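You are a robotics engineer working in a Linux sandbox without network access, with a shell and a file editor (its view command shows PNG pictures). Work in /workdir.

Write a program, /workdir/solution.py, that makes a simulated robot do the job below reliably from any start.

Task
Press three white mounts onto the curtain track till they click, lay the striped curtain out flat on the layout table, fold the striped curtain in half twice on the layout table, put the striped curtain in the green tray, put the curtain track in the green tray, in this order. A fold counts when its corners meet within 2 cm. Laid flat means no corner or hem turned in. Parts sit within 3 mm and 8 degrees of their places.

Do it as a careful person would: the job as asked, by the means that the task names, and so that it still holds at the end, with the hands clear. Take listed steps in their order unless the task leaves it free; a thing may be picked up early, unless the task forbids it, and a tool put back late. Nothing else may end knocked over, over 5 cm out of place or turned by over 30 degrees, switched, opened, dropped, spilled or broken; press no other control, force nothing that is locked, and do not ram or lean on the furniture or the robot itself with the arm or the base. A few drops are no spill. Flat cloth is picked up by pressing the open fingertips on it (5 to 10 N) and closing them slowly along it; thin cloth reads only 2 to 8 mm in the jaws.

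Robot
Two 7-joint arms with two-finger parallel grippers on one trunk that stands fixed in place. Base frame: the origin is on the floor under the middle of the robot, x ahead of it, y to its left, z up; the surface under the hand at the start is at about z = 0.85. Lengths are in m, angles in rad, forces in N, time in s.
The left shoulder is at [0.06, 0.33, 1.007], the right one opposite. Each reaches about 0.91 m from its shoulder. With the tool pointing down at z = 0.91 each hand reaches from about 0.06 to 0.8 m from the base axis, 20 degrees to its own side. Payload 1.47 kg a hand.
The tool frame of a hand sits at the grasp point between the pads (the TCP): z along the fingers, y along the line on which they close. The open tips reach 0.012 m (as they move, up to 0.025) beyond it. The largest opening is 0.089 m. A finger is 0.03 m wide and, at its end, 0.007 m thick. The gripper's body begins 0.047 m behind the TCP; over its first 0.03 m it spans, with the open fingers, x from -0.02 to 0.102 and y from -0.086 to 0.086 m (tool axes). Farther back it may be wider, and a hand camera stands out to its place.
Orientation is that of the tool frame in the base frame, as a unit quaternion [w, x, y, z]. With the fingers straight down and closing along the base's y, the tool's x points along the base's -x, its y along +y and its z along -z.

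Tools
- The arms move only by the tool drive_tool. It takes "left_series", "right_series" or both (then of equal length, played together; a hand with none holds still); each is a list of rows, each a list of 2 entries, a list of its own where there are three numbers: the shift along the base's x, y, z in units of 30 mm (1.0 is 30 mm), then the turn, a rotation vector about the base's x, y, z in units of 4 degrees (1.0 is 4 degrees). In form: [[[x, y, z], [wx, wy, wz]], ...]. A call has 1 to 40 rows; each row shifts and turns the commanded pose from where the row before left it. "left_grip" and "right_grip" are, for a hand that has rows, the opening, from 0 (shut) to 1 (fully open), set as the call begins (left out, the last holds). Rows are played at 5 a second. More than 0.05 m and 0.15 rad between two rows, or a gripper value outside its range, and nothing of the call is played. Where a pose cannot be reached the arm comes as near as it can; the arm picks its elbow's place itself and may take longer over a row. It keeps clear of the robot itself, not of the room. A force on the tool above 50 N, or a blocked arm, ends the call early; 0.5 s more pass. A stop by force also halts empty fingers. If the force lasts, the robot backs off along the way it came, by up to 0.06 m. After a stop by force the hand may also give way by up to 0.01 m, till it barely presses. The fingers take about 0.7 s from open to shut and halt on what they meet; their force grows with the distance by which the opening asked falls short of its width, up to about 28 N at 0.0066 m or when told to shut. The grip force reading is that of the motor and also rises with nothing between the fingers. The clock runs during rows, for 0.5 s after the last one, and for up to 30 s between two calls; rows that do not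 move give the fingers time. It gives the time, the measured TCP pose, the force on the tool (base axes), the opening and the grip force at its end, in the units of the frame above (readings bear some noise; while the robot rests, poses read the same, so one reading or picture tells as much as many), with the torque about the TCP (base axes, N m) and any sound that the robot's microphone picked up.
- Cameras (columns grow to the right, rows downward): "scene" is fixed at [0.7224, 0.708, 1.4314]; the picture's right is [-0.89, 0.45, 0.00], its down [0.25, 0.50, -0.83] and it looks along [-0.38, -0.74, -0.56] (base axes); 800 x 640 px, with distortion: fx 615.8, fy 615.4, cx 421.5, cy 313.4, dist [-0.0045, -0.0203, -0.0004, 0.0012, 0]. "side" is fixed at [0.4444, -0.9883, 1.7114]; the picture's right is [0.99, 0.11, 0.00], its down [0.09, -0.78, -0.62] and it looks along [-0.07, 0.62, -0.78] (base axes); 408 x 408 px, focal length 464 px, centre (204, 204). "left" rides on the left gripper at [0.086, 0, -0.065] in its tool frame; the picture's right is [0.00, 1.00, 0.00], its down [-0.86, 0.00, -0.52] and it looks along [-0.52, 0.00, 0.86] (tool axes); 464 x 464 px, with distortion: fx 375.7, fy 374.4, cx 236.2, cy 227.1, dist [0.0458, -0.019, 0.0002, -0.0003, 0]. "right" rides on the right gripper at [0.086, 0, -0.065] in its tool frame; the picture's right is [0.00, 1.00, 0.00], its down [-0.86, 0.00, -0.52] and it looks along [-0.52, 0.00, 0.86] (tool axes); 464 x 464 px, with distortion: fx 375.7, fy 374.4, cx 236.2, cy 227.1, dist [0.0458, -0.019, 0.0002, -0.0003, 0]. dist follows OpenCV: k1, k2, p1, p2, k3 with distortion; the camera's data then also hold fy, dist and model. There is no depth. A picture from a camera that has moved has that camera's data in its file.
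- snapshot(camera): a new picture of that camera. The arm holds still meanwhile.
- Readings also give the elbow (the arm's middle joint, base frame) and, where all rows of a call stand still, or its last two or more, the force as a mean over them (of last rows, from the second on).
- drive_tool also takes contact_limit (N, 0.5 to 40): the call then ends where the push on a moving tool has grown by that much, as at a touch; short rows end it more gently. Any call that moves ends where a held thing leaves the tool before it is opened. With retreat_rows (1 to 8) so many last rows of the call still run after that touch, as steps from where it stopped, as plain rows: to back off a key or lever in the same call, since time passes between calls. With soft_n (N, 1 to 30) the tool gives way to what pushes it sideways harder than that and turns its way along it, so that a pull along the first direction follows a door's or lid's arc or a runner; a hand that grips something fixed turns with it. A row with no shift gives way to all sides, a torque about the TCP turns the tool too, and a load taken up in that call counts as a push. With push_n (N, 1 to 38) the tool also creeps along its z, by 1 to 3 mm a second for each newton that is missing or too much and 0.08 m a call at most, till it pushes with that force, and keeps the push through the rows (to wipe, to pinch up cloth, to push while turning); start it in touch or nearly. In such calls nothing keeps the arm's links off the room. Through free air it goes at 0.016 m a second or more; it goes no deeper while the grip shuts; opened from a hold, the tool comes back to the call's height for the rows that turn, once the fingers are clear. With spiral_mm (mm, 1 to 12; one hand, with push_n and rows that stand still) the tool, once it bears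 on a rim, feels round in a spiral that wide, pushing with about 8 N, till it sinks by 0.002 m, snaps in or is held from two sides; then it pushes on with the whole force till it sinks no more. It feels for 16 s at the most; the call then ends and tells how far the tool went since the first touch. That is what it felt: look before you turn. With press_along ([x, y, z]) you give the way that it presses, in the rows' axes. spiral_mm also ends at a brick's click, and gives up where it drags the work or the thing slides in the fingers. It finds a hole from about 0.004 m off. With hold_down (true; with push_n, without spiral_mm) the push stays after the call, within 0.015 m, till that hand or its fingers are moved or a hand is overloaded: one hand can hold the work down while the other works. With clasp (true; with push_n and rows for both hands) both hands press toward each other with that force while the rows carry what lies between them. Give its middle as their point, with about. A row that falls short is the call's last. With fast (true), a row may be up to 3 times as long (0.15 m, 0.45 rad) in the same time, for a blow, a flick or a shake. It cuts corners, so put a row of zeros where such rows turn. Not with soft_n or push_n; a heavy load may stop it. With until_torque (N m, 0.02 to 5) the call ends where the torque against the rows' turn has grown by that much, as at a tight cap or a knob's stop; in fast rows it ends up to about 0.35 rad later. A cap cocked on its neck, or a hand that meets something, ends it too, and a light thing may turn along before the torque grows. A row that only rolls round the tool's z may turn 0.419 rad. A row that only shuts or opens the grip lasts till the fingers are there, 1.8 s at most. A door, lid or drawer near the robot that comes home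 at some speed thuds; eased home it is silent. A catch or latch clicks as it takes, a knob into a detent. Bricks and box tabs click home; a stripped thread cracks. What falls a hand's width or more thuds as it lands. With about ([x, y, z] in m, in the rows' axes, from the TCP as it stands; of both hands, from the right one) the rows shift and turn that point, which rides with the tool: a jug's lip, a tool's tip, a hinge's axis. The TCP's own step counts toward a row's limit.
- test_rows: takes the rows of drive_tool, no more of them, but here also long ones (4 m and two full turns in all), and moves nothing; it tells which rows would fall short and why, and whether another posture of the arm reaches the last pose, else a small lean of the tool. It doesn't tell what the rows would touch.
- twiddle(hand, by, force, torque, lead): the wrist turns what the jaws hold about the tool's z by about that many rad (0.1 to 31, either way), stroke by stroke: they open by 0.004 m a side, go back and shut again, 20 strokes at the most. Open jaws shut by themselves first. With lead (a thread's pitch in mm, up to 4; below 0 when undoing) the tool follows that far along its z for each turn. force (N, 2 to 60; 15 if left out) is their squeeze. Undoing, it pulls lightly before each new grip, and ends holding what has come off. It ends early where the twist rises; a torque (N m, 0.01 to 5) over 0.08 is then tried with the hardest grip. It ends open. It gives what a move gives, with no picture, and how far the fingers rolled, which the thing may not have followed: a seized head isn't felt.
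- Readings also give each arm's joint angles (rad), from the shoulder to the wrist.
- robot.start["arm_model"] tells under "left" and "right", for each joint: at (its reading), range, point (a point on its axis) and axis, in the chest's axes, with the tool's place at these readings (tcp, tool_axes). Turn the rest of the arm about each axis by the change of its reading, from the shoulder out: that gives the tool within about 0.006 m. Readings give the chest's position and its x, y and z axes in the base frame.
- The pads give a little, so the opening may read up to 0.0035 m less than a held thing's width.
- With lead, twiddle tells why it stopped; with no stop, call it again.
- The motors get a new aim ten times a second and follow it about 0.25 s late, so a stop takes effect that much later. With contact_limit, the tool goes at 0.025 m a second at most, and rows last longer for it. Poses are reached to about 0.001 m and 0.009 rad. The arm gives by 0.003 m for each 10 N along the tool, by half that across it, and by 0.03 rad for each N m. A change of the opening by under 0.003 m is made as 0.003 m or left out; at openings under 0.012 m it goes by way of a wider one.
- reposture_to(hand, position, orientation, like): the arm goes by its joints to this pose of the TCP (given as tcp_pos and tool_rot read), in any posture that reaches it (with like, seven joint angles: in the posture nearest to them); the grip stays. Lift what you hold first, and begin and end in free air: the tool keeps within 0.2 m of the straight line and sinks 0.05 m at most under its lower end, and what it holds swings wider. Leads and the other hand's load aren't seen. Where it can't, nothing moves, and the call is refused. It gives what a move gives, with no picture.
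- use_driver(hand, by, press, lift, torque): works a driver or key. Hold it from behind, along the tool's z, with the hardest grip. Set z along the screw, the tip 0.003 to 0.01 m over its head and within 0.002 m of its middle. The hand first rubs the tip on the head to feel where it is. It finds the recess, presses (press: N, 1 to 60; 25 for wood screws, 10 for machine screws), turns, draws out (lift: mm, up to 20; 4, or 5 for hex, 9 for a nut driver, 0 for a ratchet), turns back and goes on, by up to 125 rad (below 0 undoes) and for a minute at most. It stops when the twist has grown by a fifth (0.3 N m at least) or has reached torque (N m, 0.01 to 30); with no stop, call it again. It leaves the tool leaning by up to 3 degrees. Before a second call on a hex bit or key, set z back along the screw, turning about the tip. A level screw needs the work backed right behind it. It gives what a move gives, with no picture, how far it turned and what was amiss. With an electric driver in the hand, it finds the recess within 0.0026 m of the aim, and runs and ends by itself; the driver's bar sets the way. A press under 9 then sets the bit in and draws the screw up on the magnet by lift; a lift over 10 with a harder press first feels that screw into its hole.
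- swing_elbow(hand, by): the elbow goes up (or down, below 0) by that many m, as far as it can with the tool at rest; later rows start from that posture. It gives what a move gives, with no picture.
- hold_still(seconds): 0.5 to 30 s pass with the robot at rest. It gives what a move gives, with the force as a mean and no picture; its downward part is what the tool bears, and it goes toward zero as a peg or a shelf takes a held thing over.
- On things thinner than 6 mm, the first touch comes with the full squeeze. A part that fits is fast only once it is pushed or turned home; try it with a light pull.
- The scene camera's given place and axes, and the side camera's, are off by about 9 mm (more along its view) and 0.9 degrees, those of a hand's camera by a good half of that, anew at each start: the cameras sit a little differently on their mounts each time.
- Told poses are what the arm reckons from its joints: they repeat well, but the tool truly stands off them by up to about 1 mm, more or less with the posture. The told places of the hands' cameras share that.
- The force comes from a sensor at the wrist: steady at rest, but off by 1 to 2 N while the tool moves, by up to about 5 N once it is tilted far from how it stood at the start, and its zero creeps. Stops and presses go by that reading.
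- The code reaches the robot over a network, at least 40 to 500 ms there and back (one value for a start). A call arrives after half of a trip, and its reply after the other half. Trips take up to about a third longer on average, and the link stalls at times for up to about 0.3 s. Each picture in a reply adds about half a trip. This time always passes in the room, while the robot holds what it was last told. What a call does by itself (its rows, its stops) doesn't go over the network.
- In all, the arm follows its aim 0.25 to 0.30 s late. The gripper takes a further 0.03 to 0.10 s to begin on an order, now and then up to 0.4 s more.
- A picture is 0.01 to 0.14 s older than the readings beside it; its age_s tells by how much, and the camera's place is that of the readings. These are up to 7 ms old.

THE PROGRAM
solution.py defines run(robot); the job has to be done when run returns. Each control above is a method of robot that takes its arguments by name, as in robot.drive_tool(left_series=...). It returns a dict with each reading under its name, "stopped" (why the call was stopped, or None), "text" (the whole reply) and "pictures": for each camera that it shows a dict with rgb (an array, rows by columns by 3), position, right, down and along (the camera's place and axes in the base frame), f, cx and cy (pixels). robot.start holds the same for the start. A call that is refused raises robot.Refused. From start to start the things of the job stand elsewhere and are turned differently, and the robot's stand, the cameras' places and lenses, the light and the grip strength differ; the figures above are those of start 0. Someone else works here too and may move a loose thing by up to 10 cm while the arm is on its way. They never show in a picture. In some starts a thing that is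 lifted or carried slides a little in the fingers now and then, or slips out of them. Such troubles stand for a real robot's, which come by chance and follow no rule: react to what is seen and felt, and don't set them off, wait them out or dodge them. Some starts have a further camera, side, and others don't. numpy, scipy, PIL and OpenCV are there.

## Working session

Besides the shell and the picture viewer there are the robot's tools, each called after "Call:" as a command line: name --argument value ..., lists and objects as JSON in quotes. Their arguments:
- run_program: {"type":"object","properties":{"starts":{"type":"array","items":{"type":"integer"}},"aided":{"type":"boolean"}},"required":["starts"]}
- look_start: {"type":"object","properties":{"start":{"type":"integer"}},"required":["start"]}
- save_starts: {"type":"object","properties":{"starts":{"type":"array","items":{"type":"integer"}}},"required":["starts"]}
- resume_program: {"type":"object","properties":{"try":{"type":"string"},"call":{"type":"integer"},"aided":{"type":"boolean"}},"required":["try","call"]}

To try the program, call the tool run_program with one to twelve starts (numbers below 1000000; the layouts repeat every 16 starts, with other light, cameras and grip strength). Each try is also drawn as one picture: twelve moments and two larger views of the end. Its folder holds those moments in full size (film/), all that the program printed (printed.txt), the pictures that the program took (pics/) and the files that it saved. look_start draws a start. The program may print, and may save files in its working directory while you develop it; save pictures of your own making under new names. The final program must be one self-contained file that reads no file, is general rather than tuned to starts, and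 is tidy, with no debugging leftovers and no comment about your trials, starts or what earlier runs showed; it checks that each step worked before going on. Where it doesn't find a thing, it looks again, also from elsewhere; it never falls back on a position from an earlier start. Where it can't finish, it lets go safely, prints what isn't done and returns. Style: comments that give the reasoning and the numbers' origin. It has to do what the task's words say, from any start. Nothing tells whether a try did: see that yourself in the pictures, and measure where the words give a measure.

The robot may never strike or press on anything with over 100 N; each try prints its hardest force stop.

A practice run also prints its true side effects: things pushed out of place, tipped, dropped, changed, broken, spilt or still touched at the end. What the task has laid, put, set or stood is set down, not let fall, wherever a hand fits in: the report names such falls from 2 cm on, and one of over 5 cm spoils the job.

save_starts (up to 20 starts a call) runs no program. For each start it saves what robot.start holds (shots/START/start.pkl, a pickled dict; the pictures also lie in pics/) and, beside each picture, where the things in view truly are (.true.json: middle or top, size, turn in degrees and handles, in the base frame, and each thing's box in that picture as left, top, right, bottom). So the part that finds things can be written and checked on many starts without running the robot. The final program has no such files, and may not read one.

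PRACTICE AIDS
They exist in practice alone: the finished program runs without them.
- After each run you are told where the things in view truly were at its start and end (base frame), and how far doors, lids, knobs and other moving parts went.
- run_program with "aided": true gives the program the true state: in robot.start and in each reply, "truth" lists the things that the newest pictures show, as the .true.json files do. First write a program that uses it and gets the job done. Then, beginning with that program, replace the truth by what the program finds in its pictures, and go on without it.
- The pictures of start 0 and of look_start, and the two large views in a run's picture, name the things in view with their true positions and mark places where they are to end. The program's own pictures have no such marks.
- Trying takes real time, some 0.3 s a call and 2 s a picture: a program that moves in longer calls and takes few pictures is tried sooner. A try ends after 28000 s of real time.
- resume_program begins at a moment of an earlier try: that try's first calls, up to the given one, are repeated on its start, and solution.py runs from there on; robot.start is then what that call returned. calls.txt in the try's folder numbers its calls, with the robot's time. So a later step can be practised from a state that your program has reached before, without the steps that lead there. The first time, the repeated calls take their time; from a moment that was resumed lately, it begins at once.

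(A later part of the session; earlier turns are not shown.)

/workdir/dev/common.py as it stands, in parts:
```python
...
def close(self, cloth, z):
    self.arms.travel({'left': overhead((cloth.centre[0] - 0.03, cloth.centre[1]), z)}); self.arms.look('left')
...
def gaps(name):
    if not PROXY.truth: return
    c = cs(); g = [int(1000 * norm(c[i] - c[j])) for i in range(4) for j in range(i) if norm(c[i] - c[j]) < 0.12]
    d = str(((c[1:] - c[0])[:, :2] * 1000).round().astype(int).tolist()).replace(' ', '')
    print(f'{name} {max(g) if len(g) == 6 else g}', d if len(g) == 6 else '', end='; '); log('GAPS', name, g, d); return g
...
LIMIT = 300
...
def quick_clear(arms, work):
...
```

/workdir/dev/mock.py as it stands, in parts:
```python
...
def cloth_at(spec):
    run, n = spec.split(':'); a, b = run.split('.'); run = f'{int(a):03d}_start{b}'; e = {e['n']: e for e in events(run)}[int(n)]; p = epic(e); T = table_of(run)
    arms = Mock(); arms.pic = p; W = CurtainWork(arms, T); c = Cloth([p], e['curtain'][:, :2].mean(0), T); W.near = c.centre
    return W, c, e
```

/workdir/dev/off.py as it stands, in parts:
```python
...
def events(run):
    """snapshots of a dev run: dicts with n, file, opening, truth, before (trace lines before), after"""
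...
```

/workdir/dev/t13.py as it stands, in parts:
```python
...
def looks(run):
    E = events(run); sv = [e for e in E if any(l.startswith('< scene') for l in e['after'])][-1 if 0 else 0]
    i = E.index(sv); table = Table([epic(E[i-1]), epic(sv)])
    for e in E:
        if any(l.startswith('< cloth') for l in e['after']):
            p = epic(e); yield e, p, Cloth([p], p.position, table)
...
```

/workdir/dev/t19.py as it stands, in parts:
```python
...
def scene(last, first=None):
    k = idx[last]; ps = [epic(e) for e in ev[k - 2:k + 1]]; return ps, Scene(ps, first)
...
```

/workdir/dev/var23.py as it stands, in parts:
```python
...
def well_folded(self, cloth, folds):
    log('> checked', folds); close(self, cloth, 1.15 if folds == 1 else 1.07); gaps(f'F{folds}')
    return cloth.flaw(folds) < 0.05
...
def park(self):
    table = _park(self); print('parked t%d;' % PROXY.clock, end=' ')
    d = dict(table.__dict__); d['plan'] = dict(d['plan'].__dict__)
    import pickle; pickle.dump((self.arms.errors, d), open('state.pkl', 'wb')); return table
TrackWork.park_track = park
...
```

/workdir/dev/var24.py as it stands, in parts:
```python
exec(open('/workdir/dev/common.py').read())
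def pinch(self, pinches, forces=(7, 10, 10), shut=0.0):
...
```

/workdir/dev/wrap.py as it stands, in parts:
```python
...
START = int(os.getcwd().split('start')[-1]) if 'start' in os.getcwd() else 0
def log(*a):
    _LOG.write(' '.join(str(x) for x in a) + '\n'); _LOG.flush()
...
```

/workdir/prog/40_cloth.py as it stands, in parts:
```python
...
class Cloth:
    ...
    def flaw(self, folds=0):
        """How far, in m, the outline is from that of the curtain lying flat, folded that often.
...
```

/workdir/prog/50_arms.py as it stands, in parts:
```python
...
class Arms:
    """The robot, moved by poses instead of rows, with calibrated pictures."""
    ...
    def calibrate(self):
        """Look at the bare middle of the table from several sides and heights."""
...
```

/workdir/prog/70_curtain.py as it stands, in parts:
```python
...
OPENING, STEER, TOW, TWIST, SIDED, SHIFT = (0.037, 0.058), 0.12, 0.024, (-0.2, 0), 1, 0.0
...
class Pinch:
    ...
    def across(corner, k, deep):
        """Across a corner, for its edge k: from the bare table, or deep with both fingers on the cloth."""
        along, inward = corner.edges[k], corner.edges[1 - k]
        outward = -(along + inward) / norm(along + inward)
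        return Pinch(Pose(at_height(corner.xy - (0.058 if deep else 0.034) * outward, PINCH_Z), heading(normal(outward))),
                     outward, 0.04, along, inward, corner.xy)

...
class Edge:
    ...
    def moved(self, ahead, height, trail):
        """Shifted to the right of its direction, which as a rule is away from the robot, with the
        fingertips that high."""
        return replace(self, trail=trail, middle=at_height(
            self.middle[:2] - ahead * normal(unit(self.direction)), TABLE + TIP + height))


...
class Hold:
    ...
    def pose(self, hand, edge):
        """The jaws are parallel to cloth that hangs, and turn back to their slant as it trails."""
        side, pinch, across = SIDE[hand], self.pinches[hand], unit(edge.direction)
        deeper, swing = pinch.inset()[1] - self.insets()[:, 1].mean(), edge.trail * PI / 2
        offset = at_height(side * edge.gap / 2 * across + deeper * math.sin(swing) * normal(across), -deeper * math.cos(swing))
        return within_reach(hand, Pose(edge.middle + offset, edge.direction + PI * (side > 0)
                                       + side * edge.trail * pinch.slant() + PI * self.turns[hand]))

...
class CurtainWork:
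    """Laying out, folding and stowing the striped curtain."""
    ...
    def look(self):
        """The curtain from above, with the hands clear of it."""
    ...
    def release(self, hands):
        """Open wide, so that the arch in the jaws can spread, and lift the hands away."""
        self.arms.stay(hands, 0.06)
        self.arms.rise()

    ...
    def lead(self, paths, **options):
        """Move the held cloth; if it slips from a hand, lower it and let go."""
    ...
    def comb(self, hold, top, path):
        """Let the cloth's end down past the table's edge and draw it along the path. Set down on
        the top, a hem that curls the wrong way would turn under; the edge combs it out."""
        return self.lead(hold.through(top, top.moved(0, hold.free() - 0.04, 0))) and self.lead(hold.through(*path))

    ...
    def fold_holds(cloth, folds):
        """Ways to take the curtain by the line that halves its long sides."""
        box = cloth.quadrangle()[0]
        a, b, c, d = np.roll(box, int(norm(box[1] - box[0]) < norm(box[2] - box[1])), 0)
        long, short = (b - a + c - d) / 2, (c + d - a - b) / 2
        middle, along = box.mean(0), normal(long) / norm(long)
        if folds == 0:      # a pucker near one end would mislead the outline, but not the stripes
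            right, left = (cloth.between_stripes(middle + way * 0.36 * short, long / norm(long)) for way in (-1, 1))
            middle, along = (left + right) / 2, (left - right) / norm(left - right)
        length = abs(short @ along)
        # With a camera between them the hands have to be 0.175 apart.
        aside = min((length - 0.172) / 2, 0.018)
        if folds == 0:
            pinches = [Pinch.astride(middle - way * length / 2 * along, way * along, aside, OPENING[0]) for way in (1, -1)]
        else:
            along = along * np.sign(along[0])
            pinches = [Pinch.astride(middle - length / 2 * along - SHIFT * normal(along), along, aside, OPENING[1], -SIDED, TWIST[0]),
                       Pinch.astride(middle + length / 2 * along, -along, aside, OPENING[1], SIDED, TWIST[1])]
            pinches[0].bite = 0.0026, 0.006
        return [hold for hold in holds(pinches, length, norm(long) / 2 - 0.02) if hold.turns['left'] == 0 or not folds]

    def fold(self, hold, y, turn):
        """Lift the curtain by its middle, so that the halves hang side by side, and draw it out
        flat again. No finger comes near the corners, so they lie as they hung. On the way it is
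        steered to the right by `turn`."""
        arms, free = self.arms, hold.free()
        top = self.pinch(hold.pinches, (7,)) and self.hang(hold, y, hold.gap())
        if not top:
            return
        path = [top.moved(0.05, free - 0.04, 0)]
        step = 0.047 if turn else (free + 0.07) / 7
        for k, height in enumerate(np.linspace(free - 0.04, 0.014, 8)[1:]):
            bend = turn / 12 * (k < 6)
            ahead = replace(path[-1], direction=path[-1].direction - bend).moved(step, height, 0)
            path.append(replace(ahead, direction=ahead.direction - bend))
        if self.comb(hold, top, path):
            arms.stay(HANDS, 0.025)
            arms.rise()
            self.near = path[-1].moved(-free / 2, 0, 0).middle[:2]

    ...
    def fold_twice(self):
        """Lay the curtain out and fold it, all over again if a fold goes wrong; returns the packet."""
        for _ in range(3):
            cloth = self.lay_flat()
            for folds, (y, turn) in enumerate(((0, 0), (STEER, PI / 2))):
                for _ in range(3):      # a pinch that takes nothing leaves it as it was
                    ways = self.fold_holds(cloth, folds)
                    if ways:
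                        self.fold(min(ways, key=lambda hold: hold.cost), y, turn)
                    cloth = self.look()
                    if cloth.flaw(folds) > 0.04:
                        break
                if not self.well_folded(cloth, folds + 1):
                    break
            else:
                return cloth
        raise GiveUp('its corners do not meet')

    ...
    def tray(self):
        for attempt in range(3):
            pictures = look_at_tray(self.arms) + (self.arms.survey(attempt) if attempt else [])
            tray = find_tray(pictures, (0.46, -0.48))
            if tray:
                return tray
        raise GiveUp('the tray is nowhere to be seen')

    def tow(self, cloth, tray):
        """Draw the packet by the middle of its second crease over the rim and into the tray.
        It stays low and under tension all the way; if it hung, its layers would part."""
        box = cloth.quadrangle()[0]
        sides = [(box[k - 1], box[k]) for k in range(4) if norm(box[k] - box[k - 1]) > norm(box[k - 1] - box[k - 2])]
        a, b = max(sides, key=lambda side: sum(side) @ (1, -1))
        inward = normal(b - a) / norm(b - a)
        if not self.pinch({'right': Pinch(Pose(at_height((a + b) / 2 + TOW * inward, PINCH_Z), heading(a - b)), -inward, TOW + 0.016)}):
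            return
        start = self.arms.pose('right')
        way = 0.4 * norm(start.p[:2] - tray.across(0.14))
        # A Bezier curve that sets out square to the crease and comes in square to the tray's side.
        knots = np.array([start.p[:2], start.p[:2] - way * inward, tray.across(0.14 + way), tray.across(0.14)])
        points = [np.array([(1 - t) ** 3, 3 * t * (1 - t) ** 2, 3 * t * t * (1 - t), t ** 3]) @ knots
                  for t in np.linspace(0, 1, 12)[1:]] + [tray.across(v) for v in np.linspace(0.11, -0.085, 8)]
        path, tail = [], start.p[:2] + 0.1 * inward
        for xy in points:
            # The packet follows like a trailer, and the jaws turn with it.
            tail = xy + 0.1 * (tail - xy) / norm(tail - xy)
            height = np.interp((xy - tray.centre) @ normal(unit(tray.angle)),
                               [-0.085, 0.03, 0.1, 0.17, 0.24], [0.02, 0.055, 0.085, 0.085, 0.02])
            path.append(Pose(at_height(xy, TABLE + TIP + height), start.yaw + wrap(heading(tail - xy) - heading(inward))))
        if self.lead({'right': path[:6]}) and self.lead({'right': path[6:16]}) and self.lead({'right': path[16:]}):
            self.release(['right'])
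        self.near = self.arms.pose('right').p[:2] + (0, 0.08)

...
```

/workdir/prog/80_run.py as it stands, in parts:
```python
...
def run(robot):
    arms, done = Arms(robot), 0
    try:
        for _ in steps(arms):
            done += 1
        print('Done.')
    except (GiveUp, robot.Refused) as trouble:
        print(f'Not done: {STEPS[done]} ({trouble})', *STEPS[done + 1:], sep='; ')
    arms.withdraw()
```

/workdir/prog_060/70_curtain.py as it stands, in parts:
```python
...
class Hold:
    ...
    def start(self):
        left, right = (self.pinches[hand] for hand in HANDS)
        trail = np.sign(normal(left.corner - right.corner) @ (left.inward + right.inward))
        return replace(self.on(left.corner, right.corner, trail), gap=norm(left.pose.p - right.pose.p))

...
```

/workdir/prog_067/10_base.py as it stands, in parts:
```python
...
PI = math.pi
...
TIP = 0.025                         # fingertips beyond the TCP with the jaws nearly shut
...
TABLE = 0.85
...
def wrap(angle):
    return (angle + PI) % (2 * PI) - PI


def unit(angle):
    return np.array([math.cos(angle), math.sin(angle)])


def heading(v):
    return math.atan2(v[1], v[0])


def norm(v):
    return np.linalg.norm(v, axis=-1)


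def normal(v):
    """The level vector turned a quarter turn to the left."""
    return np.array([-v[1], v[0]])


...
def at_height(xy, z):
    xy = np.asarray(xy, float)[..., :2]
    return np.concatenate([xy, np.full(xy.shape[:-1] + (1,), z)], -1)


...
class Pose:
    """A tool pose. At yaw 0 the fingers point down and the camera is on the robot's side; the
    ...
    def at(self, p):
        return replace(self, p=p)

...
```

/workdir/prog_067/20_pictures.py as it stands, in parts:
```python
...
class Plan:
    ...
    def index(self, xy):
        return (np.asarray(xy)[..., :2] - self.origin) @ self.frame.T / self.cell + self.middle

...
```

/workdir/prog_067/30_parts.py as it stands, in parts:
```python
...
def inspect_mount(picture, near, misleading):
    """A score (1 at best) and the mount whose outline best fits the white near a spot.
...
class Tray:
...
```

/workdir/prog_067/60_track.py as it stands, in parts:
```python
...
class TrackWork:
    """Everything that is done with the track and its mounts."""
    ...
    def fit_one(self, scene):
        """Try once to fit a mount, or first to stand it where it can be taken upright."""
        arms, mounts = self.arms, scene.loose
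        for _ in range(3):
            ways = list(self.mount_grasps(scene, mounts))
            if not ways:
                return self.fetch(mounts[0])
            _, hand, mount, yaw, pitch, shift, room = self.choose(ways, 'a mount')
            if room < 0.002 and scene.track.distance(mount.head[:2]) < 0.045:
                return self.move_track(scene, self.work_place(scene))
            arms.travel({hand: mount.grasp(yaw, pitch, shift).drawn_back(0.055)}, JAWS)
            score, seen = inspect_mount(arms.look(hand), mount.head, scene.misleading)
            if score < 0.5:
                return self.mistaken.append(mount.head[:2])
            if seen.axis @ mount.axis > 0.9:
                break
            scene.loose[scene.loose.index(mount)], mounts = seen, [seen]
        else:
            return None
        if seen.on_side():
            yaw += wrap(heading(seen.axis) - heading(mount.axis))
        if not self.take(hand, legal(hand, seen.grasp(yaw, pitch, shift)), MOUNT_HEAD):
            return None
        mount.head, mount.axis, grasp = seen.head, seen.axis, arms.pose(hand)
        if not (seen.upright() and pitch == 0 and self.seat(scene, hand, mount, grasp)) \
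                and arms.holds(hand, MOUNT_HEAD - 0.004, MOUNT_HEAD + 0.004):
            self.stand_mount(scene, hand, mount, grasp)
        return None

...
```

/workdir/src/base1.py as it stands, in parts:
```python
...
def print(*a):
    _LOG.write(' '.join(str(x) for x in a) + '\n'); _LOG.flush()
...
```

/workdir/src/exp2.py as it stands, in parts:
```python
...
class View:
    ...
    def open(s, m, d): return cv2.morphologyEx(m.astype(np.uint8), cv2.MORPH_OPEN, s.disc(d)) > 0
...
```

```bash
cd /workdir/dev; python3 f6.py 063 064 065 066 067 | cut -c1-190; grep -h "^OPENING, STEER" ../runs/06[3-7]_start*/solution.py | uniq -c;  grep -h "STEER" var1[6-9].py var20.py | cut -c1-200
```

```text
063.14                            F1 10 [25,3] 23 [-2,10] w [[2.0,3.3]] hang z [7,17,-1] end x [3,20,-1] y [16,1,8] max 23
063.17                            F1 10 [-5,-6] 23 [-13,-1] w [[2.0,2.0]] hang z [67,62,-8] end x [-107,-113,8] y [-70,-65,4] max 139
063.7                            F1 10 [11,-2] 23 [-2,-1] w [[3.2,2.8]] hang z [4,0,-3] end x [12,0,8] y [-1,-4,3] max 13
064.13                            F1 10 [0,-12] 23 [-4,-6] w [[3.2,10.0],[3.2,10.0],[2.7,3.2],[3.2,8.8],[3.2,9.2],[3.2,10.0],[3.2,10.0],[3.2,10.0],[2.7,9.5],[2.7,9.5],[3.6,9.5],[3.6,9.5],[2.
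064.14                            F1 10 [-4,-14] 23 [-1,-9] w [[2.9,2.9],[3.3,2.9],[2.9,9.7],[2.9,9.7],[2.4,9.9],[2.4,9.9],[2.4,9.9],[2.4,9.9],[2.9,3.3],[2.4,3.3],[8.4,3.5],[8.4,3.5],[2.9,3.
064.17                            F1 10 [-3,-10] 23 [0,-10] w [[2.3,3.3],[3.3,3.3],[3.6,9.6],[3.6,9.6],[3.6,9.6],[2.6,8.9],[2.6,9.2],[3.3,3.3],[4.3,3.3],[2.3,2.0],[2.0,3.3],[2.6,2.6],[2.3,3.
064.18                            F1 10 [0,-11] 23 [1,-6] w [[2.2,1.9],[3.3,3.3],[3.7,10.0],[3.7,10.0],[3.7,9.6],[3.7,10.0],[1.9,3.3],[4.1,9.2],[4.1,9.2],[4.1,9.2],[3.7,9.2],[2.2,9.6],[2.2,9
064.24                            F1 10 [-3,-13] 23 [-2,-11] w [[3.0,3.3],[3.3,3.3],[1.9,1.9],[3.0,3.3],[3.0,3.3],[1.9,3.3],[6.7,3.3],[2.2,3.3],[3.0,3.3],[3.0,3.3],[3.0,3.3],[3.0,3.3]] hang 
064.7                            F1 10 [21,0] 23 [-3,3] w [[2.4,3.2],[2.8,2.8],[2.4,2.8],[2.8,9.2],[2.8,9.2],[2.8,9.6],[2.8,9.6],[2.8,9.6],[6.4,10.0],[2.4,10.0],[2.8,3.6],[2.4,3.2],[2.4,2.4]
065.13 0 0.12 ((0, 0), (0, -0.3)) F1 10 [-1,-15] 23 [-2,-8] w [[3.6,7.7]] hang z [19,22,9] end x [-4,-19,-9] y [-19,-24,-11] max 30
065.14 0 0 ((0, 0), (0, -0.3))    F1 10 [-2,-14] 23 [-2,-10] w [[3.5,2.4],[3.5,2.4],[3.5,2.9]] hang z [27,17,9] end x [25,20,9] y [-9,-21,-2] max 29
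065.16 0.7 0.12 ((0.3, -0.3), (0, F1 10 [0,-8] 23 [-3,-3] w [[3.5,2.9]] hang z [16,3,-4] end x [-5,-15,-5] y [-15,-9,3] max 18
065.17 0.7 0 ((0.3, -0.3), (0, 0. F1 10 [-1,0] 23 [-25,3] w [[2.3,2.3],[2.3,2.3],[2.3,3.3]] hang z [19,14,-2] end x [16,15,-3] y [-22,-15,16] max 42
065.18 0 0.12 ((0, 0), (0, -0.3)) F1 10 [-3,-9] 23 [-1,-7] w [[3.0,3.7]] hang z [22,-5,-6] end x [-6,6,11] y [-18,1,5] max 28
065.20 0 0 ((0, 0), (0, -0.3))    F1 10 [-4,-11] 23 [1,-9] w [[3.0,2.3],[3.0,2.3]] hang z [18,7,-4] end x [15,6,-3] y [-10,-14,-4] max 19
065.22 0 0.12 ((0, 0), (0, 0.3))  F1 10 [-3,-10] 23 [-1,-12] w [[2.9,2.5],[2.9,2.5],[2.9,3.6]] hang z [15,-3,-1] end x [-6,-4,6] y [-12,-1,1] max 17
065.24 0 0 ((0, 0), (0, 0.3))     F1 10 [-2,-14] 23 [-3,-11] w [[1.9,3.0]] hang z [26,2,-2] end x [24,5,1] y [-7,-3,8] max 29
065.25 0.7 0.12 ((-0.3, 0.3), (0. F1 10 [-16,-13] 23 [1,-7] w [[2.8,2.8]] hang z [69,66,18] end x [-133,-126,-52] y [-67,-68,-13] max 148
065.26 0.7 0 ((-0.3, 0.3), (0.3,  F1 10 [13,-8] 23 [0,5] w [[2.8,2.8]] hang z [14,10,1] end x [8,12,0] y [3,-4,-4] max 12
066.14 0.038 -0.3 0               F1 10 [0,-14] 23 [-2,-9] w [[2.0,2.4],[2.0,2.9]] hang z [11,24,25] end x [5,-15,-4] y [-7,-27,-25] max 30
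066.17 0.038 -0.3 0.005           F1 10 [-4,-11] 23 [-2,-11] w [[2.0,2.0],[2.0,3.3]] hang z [16,30,28] end x [-5,-22,-8] y [-12,-35,-31] max 41
066.18 0.058 -0.2 0.005           F1 10 [-3,-12] 23 [3,-8] w [[3.3,3.3]] hang z [16,12,11] end x [-7,-9,-5] y [-15,-19,-12] max 21
066.20 0.038 -0.3 0               F1 10 [-3,-13] 23 [1,-8] w [[1.9,1.9],[1.9,1.9],[1.9,2.7]] hang z [16,48,28] end x [-4,-39,-18] y [-13,-61,-29] max 72
066.22 0.038 0 0.005              F1 10 [-2,-15] 23 [-1,-12] w [[2.1,2.1],[2.1,10.1],[2.1,3.2]] hang z [17,45,43] end x [-8,-38,-31] y [-17,-54,-46] max 66
066.24 0.038 -0.3 0.005           F1 10 [4,-17] 23 [-3,-10] w [[1.9,1.9],[1.9,1.9],[1.9,3.3]] hang z [20,33,33] end x [1,-30,-15] y [-14,-37,-34] max 47
066.25 0.058 -0.2 0.005           F1 10 [-6,-10] 23 [1,-7] w [[8.5,2.8]] hang z [25,17,13] end x [-12,10,0] y [-20,-23,-14] max 25
066.26 0.038 -0.3 0               F1 10 [-3,-14] 23 [4,-6] w [[2.1,2.1]] hang z [18,34,30] end x [-6,-22,-14] y [-14,-36,-30] max 42
066.7 0.038 -0.3 0.005           F1 10 [-3,-14] 23 [-1,-13] w [[2.4,2.4],[2.4,2.8]] hang z [15,14,-3] end x [-2,-8,13] y [-9,-16,4] max 29
067.32 0.058 (-0.2, 0) 1          F1 10 [-2,-15] 23 [-1,-8] w [[3.6,3.1]] hang z [16,2,-1] end x [-3,-3,4] y [-14,-6,2] max 17
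067.33 0.05 (-0.2, 0.2) 1         F1 10 [-6,-15] 23 [0,-13] w [[7.6,3.2]] hang z [19,0,-1] end x [-4,11,19] y [-15,-8,1] max 28
067.34 0.068 (-0.2, 0.2) 1        F1 10 [-2,-3] 23 [2,0] w [[2.7,2.7]] hang z [13,18,21] end x [-7,-23,-17] y [-10,-33,-36] max 40
067.36 0.058 (-0.2, 0) 1          F1 10 [-3,-10] 23 [-2,-12] w [[3.6,2.9]] hang z [15,0,-1] end x [-6,-3,3] y [-12,-4,0] max 15
067.38 0.068 (-0.2, 0.2) 1        F1 10 [-4,-13] 23 [-2,-16] w [[2.7,2.7]] hang z [15,-3,-1] end x [-9,-10,2] y [-12,-1,2] max 18
067.40 0.058 (-0.2, 0) 1          F1 10 [-2,-11] 23 [-3,-11] w [[3.5,3.2]] hang z [16,-3,-2] end x [-5,-2,3] y [-13,0,2] max 18
067.41 0.05 (-0.2, 0.2) 1         F1 10 [-3,-12] 23 [-3,-12] w [[2.3,3.2]] hang z [15,16,-2] end x [-2,39,17] y [-14,-17,1] max 42
067.42 0.068 (-0.2, 0.2) 1        F1 10 [-1,-14] 23 [1,-8] w [[2.4,2.8]] hang z [19,16,2] end x [-4,-13,5] y [-14,-23,-2] max 27
067.43 0.058 (-0.25, 0.25) 0      F1 10 [-8,-11] 23 [-4,-14] w [[3.5,3.2]] hang z [16,-3,-5] end x [-8,2,4] y [-11,-3,5] max 21
     12 OPENING, STEER, TOW, TWIST, SIDED, SHIFT = (0.037, 0.038), 0.12, 0.024, -0.3, 1, 0.005
     12 OPENING, STEER, TOW, TWIST, SIDED, SHIFT = (0.037, 0.058), 0.12, 0.024, (-0.2, 0), 1, 0.0
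    global OPENING, FORCE, STRETCH, LEAN, STEER, TOW, LIMIT
    OPENING, FORCE, STRETCH, LEAN, STEER, TOW = VAR[START]; print(VAR[START], end=' ')
    global OPENING, SQUARE, STEER, TOW, LIMIT, K
    OPENING, SQUARE, STEER, TOW = ((0.04, 0.046, 0.035)[K % 3], 0.04), (0, 0.4)[K % 2], (0.12, 0)[K // 2 % 2], 0.024
    print(OPENING, SQUARE, STEER, end=' ')
    global OPENING, SQUARE, STEER, TOW, LIMIT, K, TWIST
            STEER = (0.12, 0)[k % 2]
            print('\n', SQUARE, STEER, TWIST, end=' '); log('VAR', SQUARE, STEER, TWIST)
```

```bash
cd /workdir; cp -r prog prog_069; python3 - <<'E'
import re
p = 'prog/60_track.py'; s = open(p).read()
s = s.replace("""        arms, mounts = self.arms, scene.loose
""", """        arms, mounts, looks = self.arms, scene.loose, []
""").replace("""            score, seen = inspect_mount(arms.look(hand), mount.head, scene.misleading)
""", """            # Paint behind it may spoil one view, so the look that fits best counts.
            looks.append(inspect_mount(arms.look(hand), mount.head, scene.misleading))
            score, seen = max(looks, key=lambda look: look[0])
""")
open(p, 'w').write(s)
p = 'prog/70_curtain.py'; s = open(p).read()
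s = s.replace("OPENING, STEER, TOW, TWIST, SIDED, SHIFT = (0.037, 0.058), 0.12, 0.024, (-0.2, 0), 1, 0.0",
              "STEER, TOW, SQUARE, SHIFT, DRAW, TOW_HEIGHT = True, 0.024, 0.3, 0.003, 0.085, 0.115")
s = s.replace("""            middle, along = (left + right) / 2, (left - right) / norm(left - right)
""", """            stripes = heading(left - right)
            along = unit(stripes + SQUARE * wrap(heading(along) - stripes))
            middle = (left + right) / 2 + SHIFT * normal(along) * np.sign(along[1])
""")
s = s.replace("aside, OPENING[0])", "aside, 0.037)").replace("middle - length / 2 * along - SHIFT * normal(along), along, aside, OPENING[1], -SIDED, TWIST[0])", "middle - length / 2 * along, along, aside, 0.058, -1, -0.2)").replace("aside, OPENING[1], SIDED, TWIST[1])", "aside, 0.058, 1)")
s = s.replace("            pinches[0].bite = 0.0026, 0.006\n", "            pinches[0].bite, pinches[1].bite = (0.0026, 0.006), (0.0007, 0.006)\n")
old = s[s.index("        path = [top.moved(0.05, free - 0.04, 0)]"):s.index("        if self.comb(hold, top, path):")]
s = s.replace(old, """        path = [top.moved(0.05, free - 0.04, 0)]
        if free > 0.16:
            path.append(path[0].moved(free + 0.07, 0.014, 0))
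        else:
            for height in np.maximum(np.linspace(free - 0.055, free - 0.13, 6), DRAW):
                ahead = replace(path[-1], direction=path[-1].direction - turn / 12).moved(0.047 if turn else 0.027, height, 0)
                path.append(replace(ahead, direction=ahead.direction - turn / 12))
            path.append(path[-1].moved(0.8 * (DRAW - 0.014), 0.014, 0))
""")
s = s.replace("(STEER, PI / 2))):", "(0.12, PI / 2) if STEER else (0.04, 0))):")
s = s.replace("for _ in range(3):      # a pinch that takes", "for _ in range(5):      # a pinch that takes")
old = s[s.index("        points = [np.array([(1 - t) ** 3"):s.index("        self.near = self.arms.pose('right').p[:2] + (0, 0.08)")]
s = s.replace(old, """        points = [np.array([(1 - t) ** 3, 3 * t * (1 - t) ** 2, 3 * t * t * (1 - t), t ** 3]) @ knots
                  for t in np.linspace(0, 1, 12)[1:]] + [tray.across(v) for v in np.linspace(0.11, -0.04, 6)]
        path, tail = [], start.p[:2] + 0.1 * inward
        for xy in points:
            # The packet follows like a trailer, and the jaws turn with it.
            tail = xy + 0.1 * (tail - xy) / norm(tail - xy)
            height = min(0.01 + 1.3 * norm(xy - start.p[:2]), TOW_HEIGHT)
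            path.append(Pose(at_height(xy, TABLE + TIP + height), start.yaw + wrap(heading(tail - xy) - heading(inward))))
        if self.lead({'right': path[:6]}) and self.lead({'right': path[6:]}) \\
                and self.lead({'right': path[-1].at(at_height(tray.across(-0.09), TABLE + TIP + 0.02))}):
            self.release(['right'])
""")
open(p, 'w').write(s)
E
cd dev; cat > var25.py <<'E'
exec(open('/workdir/dev/common.py').read())
def well_folded(self, cloth, folds):
    if folds == 2: log('> checked', folds); close(self, cloth, 1.07)
    gaps(f'F{folds}')
    return cloth.flaw(folds) < 0.05
CurtainWork.well_folded = well_folded
STARTS = list(range(56, 68))
def run(robot):
    global STEER, TOW, SQUARE, SHIFT, DRAW, TOW_HEIGHT, LIMIT
    K = STARTS.index(START)
    arms = Arms(robot); arms.calibrate(); work = TrackWork(arms); LIMIT = 160
    try:
        curtain = CurtainWork(arms, quick_clear(arms, work)); print('t%d;' % PROXY.clock, end=' '); LIMIT = 275
        d = dict(curtain.table.__dict__); d['plan'] = dict(d['plan'].__dict__)
        import pickle; pickle.dump((arms.errors, d), open('state.pkl', 'wb'))
        STEER, DRAW = ((True, 0.085), (True, 0.06), (False, 0.085))[K % 3]
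        SQUARE, SHIFT = ((0, 0.003), (0.3, 0))[K // 3 % 2]
        TOW_HEIGHT = (0.1, 0.125)[K // 6]
        v = (int(STEER), DRAW, SQUARE, SHIFT, TOW_HEIGHT); print(*v, end=' '); log('VAR', *v)
        cloth = curtain.fold_twice(); print('t%d' % PROXY.clock, end='; ')
        curtain.tow(cloth, curtain.tray()); print('w%.1f' % 0, end=' '); gaps('tray'); cloth = curtain.look(); print('t%d' % PROXY.clock)
    except GiveUp as t: print('Not done', t)
    except Late: return print('late')
E
./build.sh dev/var25.py; cat t45.py | head -40
```

```text
# best lay hold after the drag, for all recent runs
from mock import *
for run in runs('064', '066', '067'):
    ev = events(run); k = [i for i, e in enumerate(ev) if e['stage'] == 'look' and '> lay' in e['after']]
    if not k: continue
    e = ev[k[0]]; T = table_of(run); c = Cloth([epic(e)], e['curtain'][:, :2].mean(0), T); W = CurtainWork(None, T)
    hs = sorted(W.lay_holds(c), key=lambda h: h.cost)
    print(run, [(round(h.cost, 2), [(int(norm(e['curtain'][:, :2] - p.corner).argmin()), int(1000 * norm(e['curtain'][:, :2] - p.corner).min())) for p in h.pinches.values()], list(h.turns.values()), round(h.gap(), 2)) for h in hs[:2]])
```

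```bash
cd /workdir/dev; cat mock.py; head -30 t44.py
```

```text
from t21 import *
class Mock(Arms):
    def __init__(s): s.P = {h: legal(h, PARK[h]) for h in HANDS}; s.w = dict.fromkeys(HANDS, OPEN); s.pics = []; s.say = True
    def pose(s, h): return s.P[h]
    def width(s, h): return max(s.w[h], 0.002)
    def unwind(s, *a): pass
    def look(s, h): return s.pics.pop(0) if s.pics else s.pic
    def move(s, paths, opening=None, **k):
        n = max(len(p) if isinstance(p, list) else 1 for p in paths.values())
        for i in range(n):
            t = ''
            for h, p in paths.items():
                p = p[i] if isinstance(p, list) else p; s.P[h] = p
                t += f' {h[0]} {(p.p * 1000).round().astype(int).tolist()} yaw {p.yaw:.2f} room {yaw_room(h, p):.2f} {reach_room(h, p):.3f}' + (' ILLEGAL' if abs(legal(h, p).yaw - p.yaw) > 1 else '') + (' lean' if norm(p.lean) else '')
            if s.say: print(t, '' if opening is None else round(opening, 3))
        for h in paths:
            if opening is not None: s.w[h] = opening
def cloth_at(spec):
    run, n = spec.split(':'); a, b = run.split('.'); run = f'{int(a):03d}_start{b}'; e = {e['n']: e for e in events(run)}[int(n)]; p = epic(e); T = table_of(run)
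    arms = Mock(); arms.pic = p; W = CurtainWork(arms, T); c = Cloth([p], e['curtain'][:, :2].mean(0), T); W.near = c.centre
    return W, c, e
from mock import *
def res_cloth(run, name, src):
    p = pic(f'/workdir/runs/{run}/pics/{name}.png'); T = table_of(src); return Cloth([p], (0.5, 0), T), T
if __name__ == '__main__':
  for n in ('124_left', '134_left', '159_left'):
    c, T = res_cloth('068_start35', n, '067_start35')
    print(n, c.spread())
    for a, b, d in c.edges(): print('  edge', a.xy.round(2), b.xy.round(2), round(d, 2))
    for h in CurtainWork(None, T).lay_holds(c): print('  hold', h.pinches['right'].corner.round(2), h.pinches['left'].corner.round(2), round(h.cost, 2), h.turns)
```

```bash
cd /workdir/dev; cat > t47.py <<'E'
from mock import *
for STEER in (True, False):
    W, c, e = cloth_at('69.50:182'); W.arms.say = False
    h = min(W.fold_holds(c, 1), key=lambda h: h.cost)
    W.arms.width = lambda h: 0.003
    _comb = W.comb
    def comb(*a): W.arms.say = True; return _comb(*a)
    W.comb = comb
    W.fold(h, *((0.12, PI / 2) if STEER else (0.04, 0))); print()
W, c, e = cloth_at('69.50:200'); W.arms.width = lambda h: 0.003; W.tow(c, Tray(np.array([0.385, -0.43]), 0))
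ev = [e['n'] for e in events('069_start50') if e['stage'] == 'look']; print(ev)
W, c, e = cloth_at(f'69.50:{ev[2]}')
for SQUARE, SHIFT in ((0, 0), (0, 0.003), (0.3, 0)):
    print([p.pose.p.round(4) for p in min(W.fold_holds(c, 0), key=lambda h: h.cost).pinches.values()])
E
python3 t47.py | cut -c1-150 | awk 'NR<22 || NR>34'
```

```text
 l [135, 206, 1053] yaw 4.71 room 0.54 0.348 r [135, 34, 1053] yaw -1.57 room 2.94 0.233 
 l [135, 206, 983] yaw 4.71 room 0.54 0.416 r [135, 34, 983] yaw -1.57 room 2.94 0.279 
 l [185, 206, 983] yaw 4.71 room 0.79 0.405 r [185, 34, 983] yaw -1.57 room 2.81 0.268 
 l [254, 197, 968] yaw 4.45 room 1.23 0.387 r [209, 31, 968] yaw -1.83 room 3.01 0.272 
 l [318, 170, 960] yaw 4.19 room 1.54 0.346 r [232, 21, 960] yaw -2.09 room 3.07 0.276 
 l [373, 128, 960] yaw 3.93 room 1.78 0.291 r [251, 6, 960] yaw -2.36 room 2.87 0.279 
 l [415, 73, 960] yaw 3.67 room 1.99 0.235 r [266, -13, 960] yaw -2.62 room 2.67 0.287 
 l [442, 9, 960] yaw 3.40 room 2.18 0.181 r [276, -36, 960] yaw -2.88 room 2.47 0.298 
 l [451, -60, 960] yaw 3.14 room 2.36 0.132 r [279, -60, 960] yaw -3.14 room 2.25 0.312 
 l [451, -117, 889] yaw 3.14 room 2.29 0.115 r [279, -117, 889] yaw -3.14 room 2.37 0.386 
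 l [451, -117, 965] yaw 3.14 room 2.29 0.092 r [279, -117, 965] yaw -3.14 room 2.37 0.341 

 l [135, 126, 1053] yaw 4.71 room 0.35 0.324 r [135, -46, 1053] yaw -1.57 room 2.88 0.284 
 l [135, 126, 983] yaw 4.71 room 0.35 0.385 r [135, -46, 983] yaw -1.57 room 2.88 0.337 
 l [185, 126, 983] yaw 4.71 room 0.55 0.373 r [185, -46, 983] yaw -1.57 room 2.73 0.326 
 l [212, 126, 968] yaw 4.71 room 0.64 0.375 r [212, -46, 968] yaw -1.57 room 2.65 0.327 
 l [239, 126, 960] yaw 4.71 room 0.72 0.369 r [239, -46, 960] yaw -1.57 room 2.58 0.321 
 l [266, 126, 960] yaw 4.71 room 0.79 0.356 r [266, -46, 960] yaw -1.57 room 2.51 0.309 
 l [293, 126, 960] yaw 4.71 room 0.85 0.341 r [293, -46, 960] yaw -1.57 room 2.45 0.296 
 l [320, 126, 960] yaw 4.71 room 0.91 0.325 r [320, -46, 960] yaw -1.57 room 2.40 0.281 
 l [347, 126, 960] yaw 4.71 room 0.95 0.308 r [347, -46, 960] yaw -1.57 room 2.35 0.265 
 r [337, -135, 909] yaw -3.20 room 2.47 0.347 
 r [339, -151, 931] yaw -3.17 room 2.55 0.341 
 r [343, -167, 952] yaw -3.13 room 2.63 0.333 
 r [349, -182, 972] yaw -3.08 room 2.73 0.322 
 r [356, -196, 990] yaw -3.03 room 2.83 0.310 
 r [363, -210, 990] yaw -2.99 room 2.92 0.310 
 r [369, -224, 990] yaw -2.95 room 3.01 0.309 
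 r [375, -239, 990] yaw -2.92 room 3.08 0.308 
 r [380, -254, 990] yaw -2.91 room 3.14 0.307 
 r [384, -271, 990] yaw -2.91 room 3.09 0.307 
 r [385, -290, 990] yaw -2.94 room 3.06 0.308 
 r [385, -320, 990] yaw -2.99 room 3.02 0.310 
 r [385, -350, 990] yaw -3.02 room 2.96 0.310 
 r [385, -380, 990] yaw -3.05 room 2.90 0.307 
 r [385, -410, 990] yaw -3.07 room 2.83 0.303 
 r [385, -440, 990] yaw -3.09 room 2.76 0.297 
 r [385, -470, 990] yaw -3.10 room 2.69 0.288 
 r [385, -520, 895] yaw -3.10 room 2.57 0.320 
 r [385, -520, 965] yaw -3.10 room 2.57 0.285 
[129, 143, 145, 166, 182, 200, 220, 222, 224]
[array([0.2478, 0.0775, 0.879 ]), array([ 0.4522, -0.0715,  0.879 ])]
[array([0.2478, 0.0775, 0.879 ]), array([ 0.4522, -0.0715,  0.879 ])]
[array([0.2478, 0.0775, 0.879 ]), array([ 0.4522, -0.0715,  0.879 ])]
```

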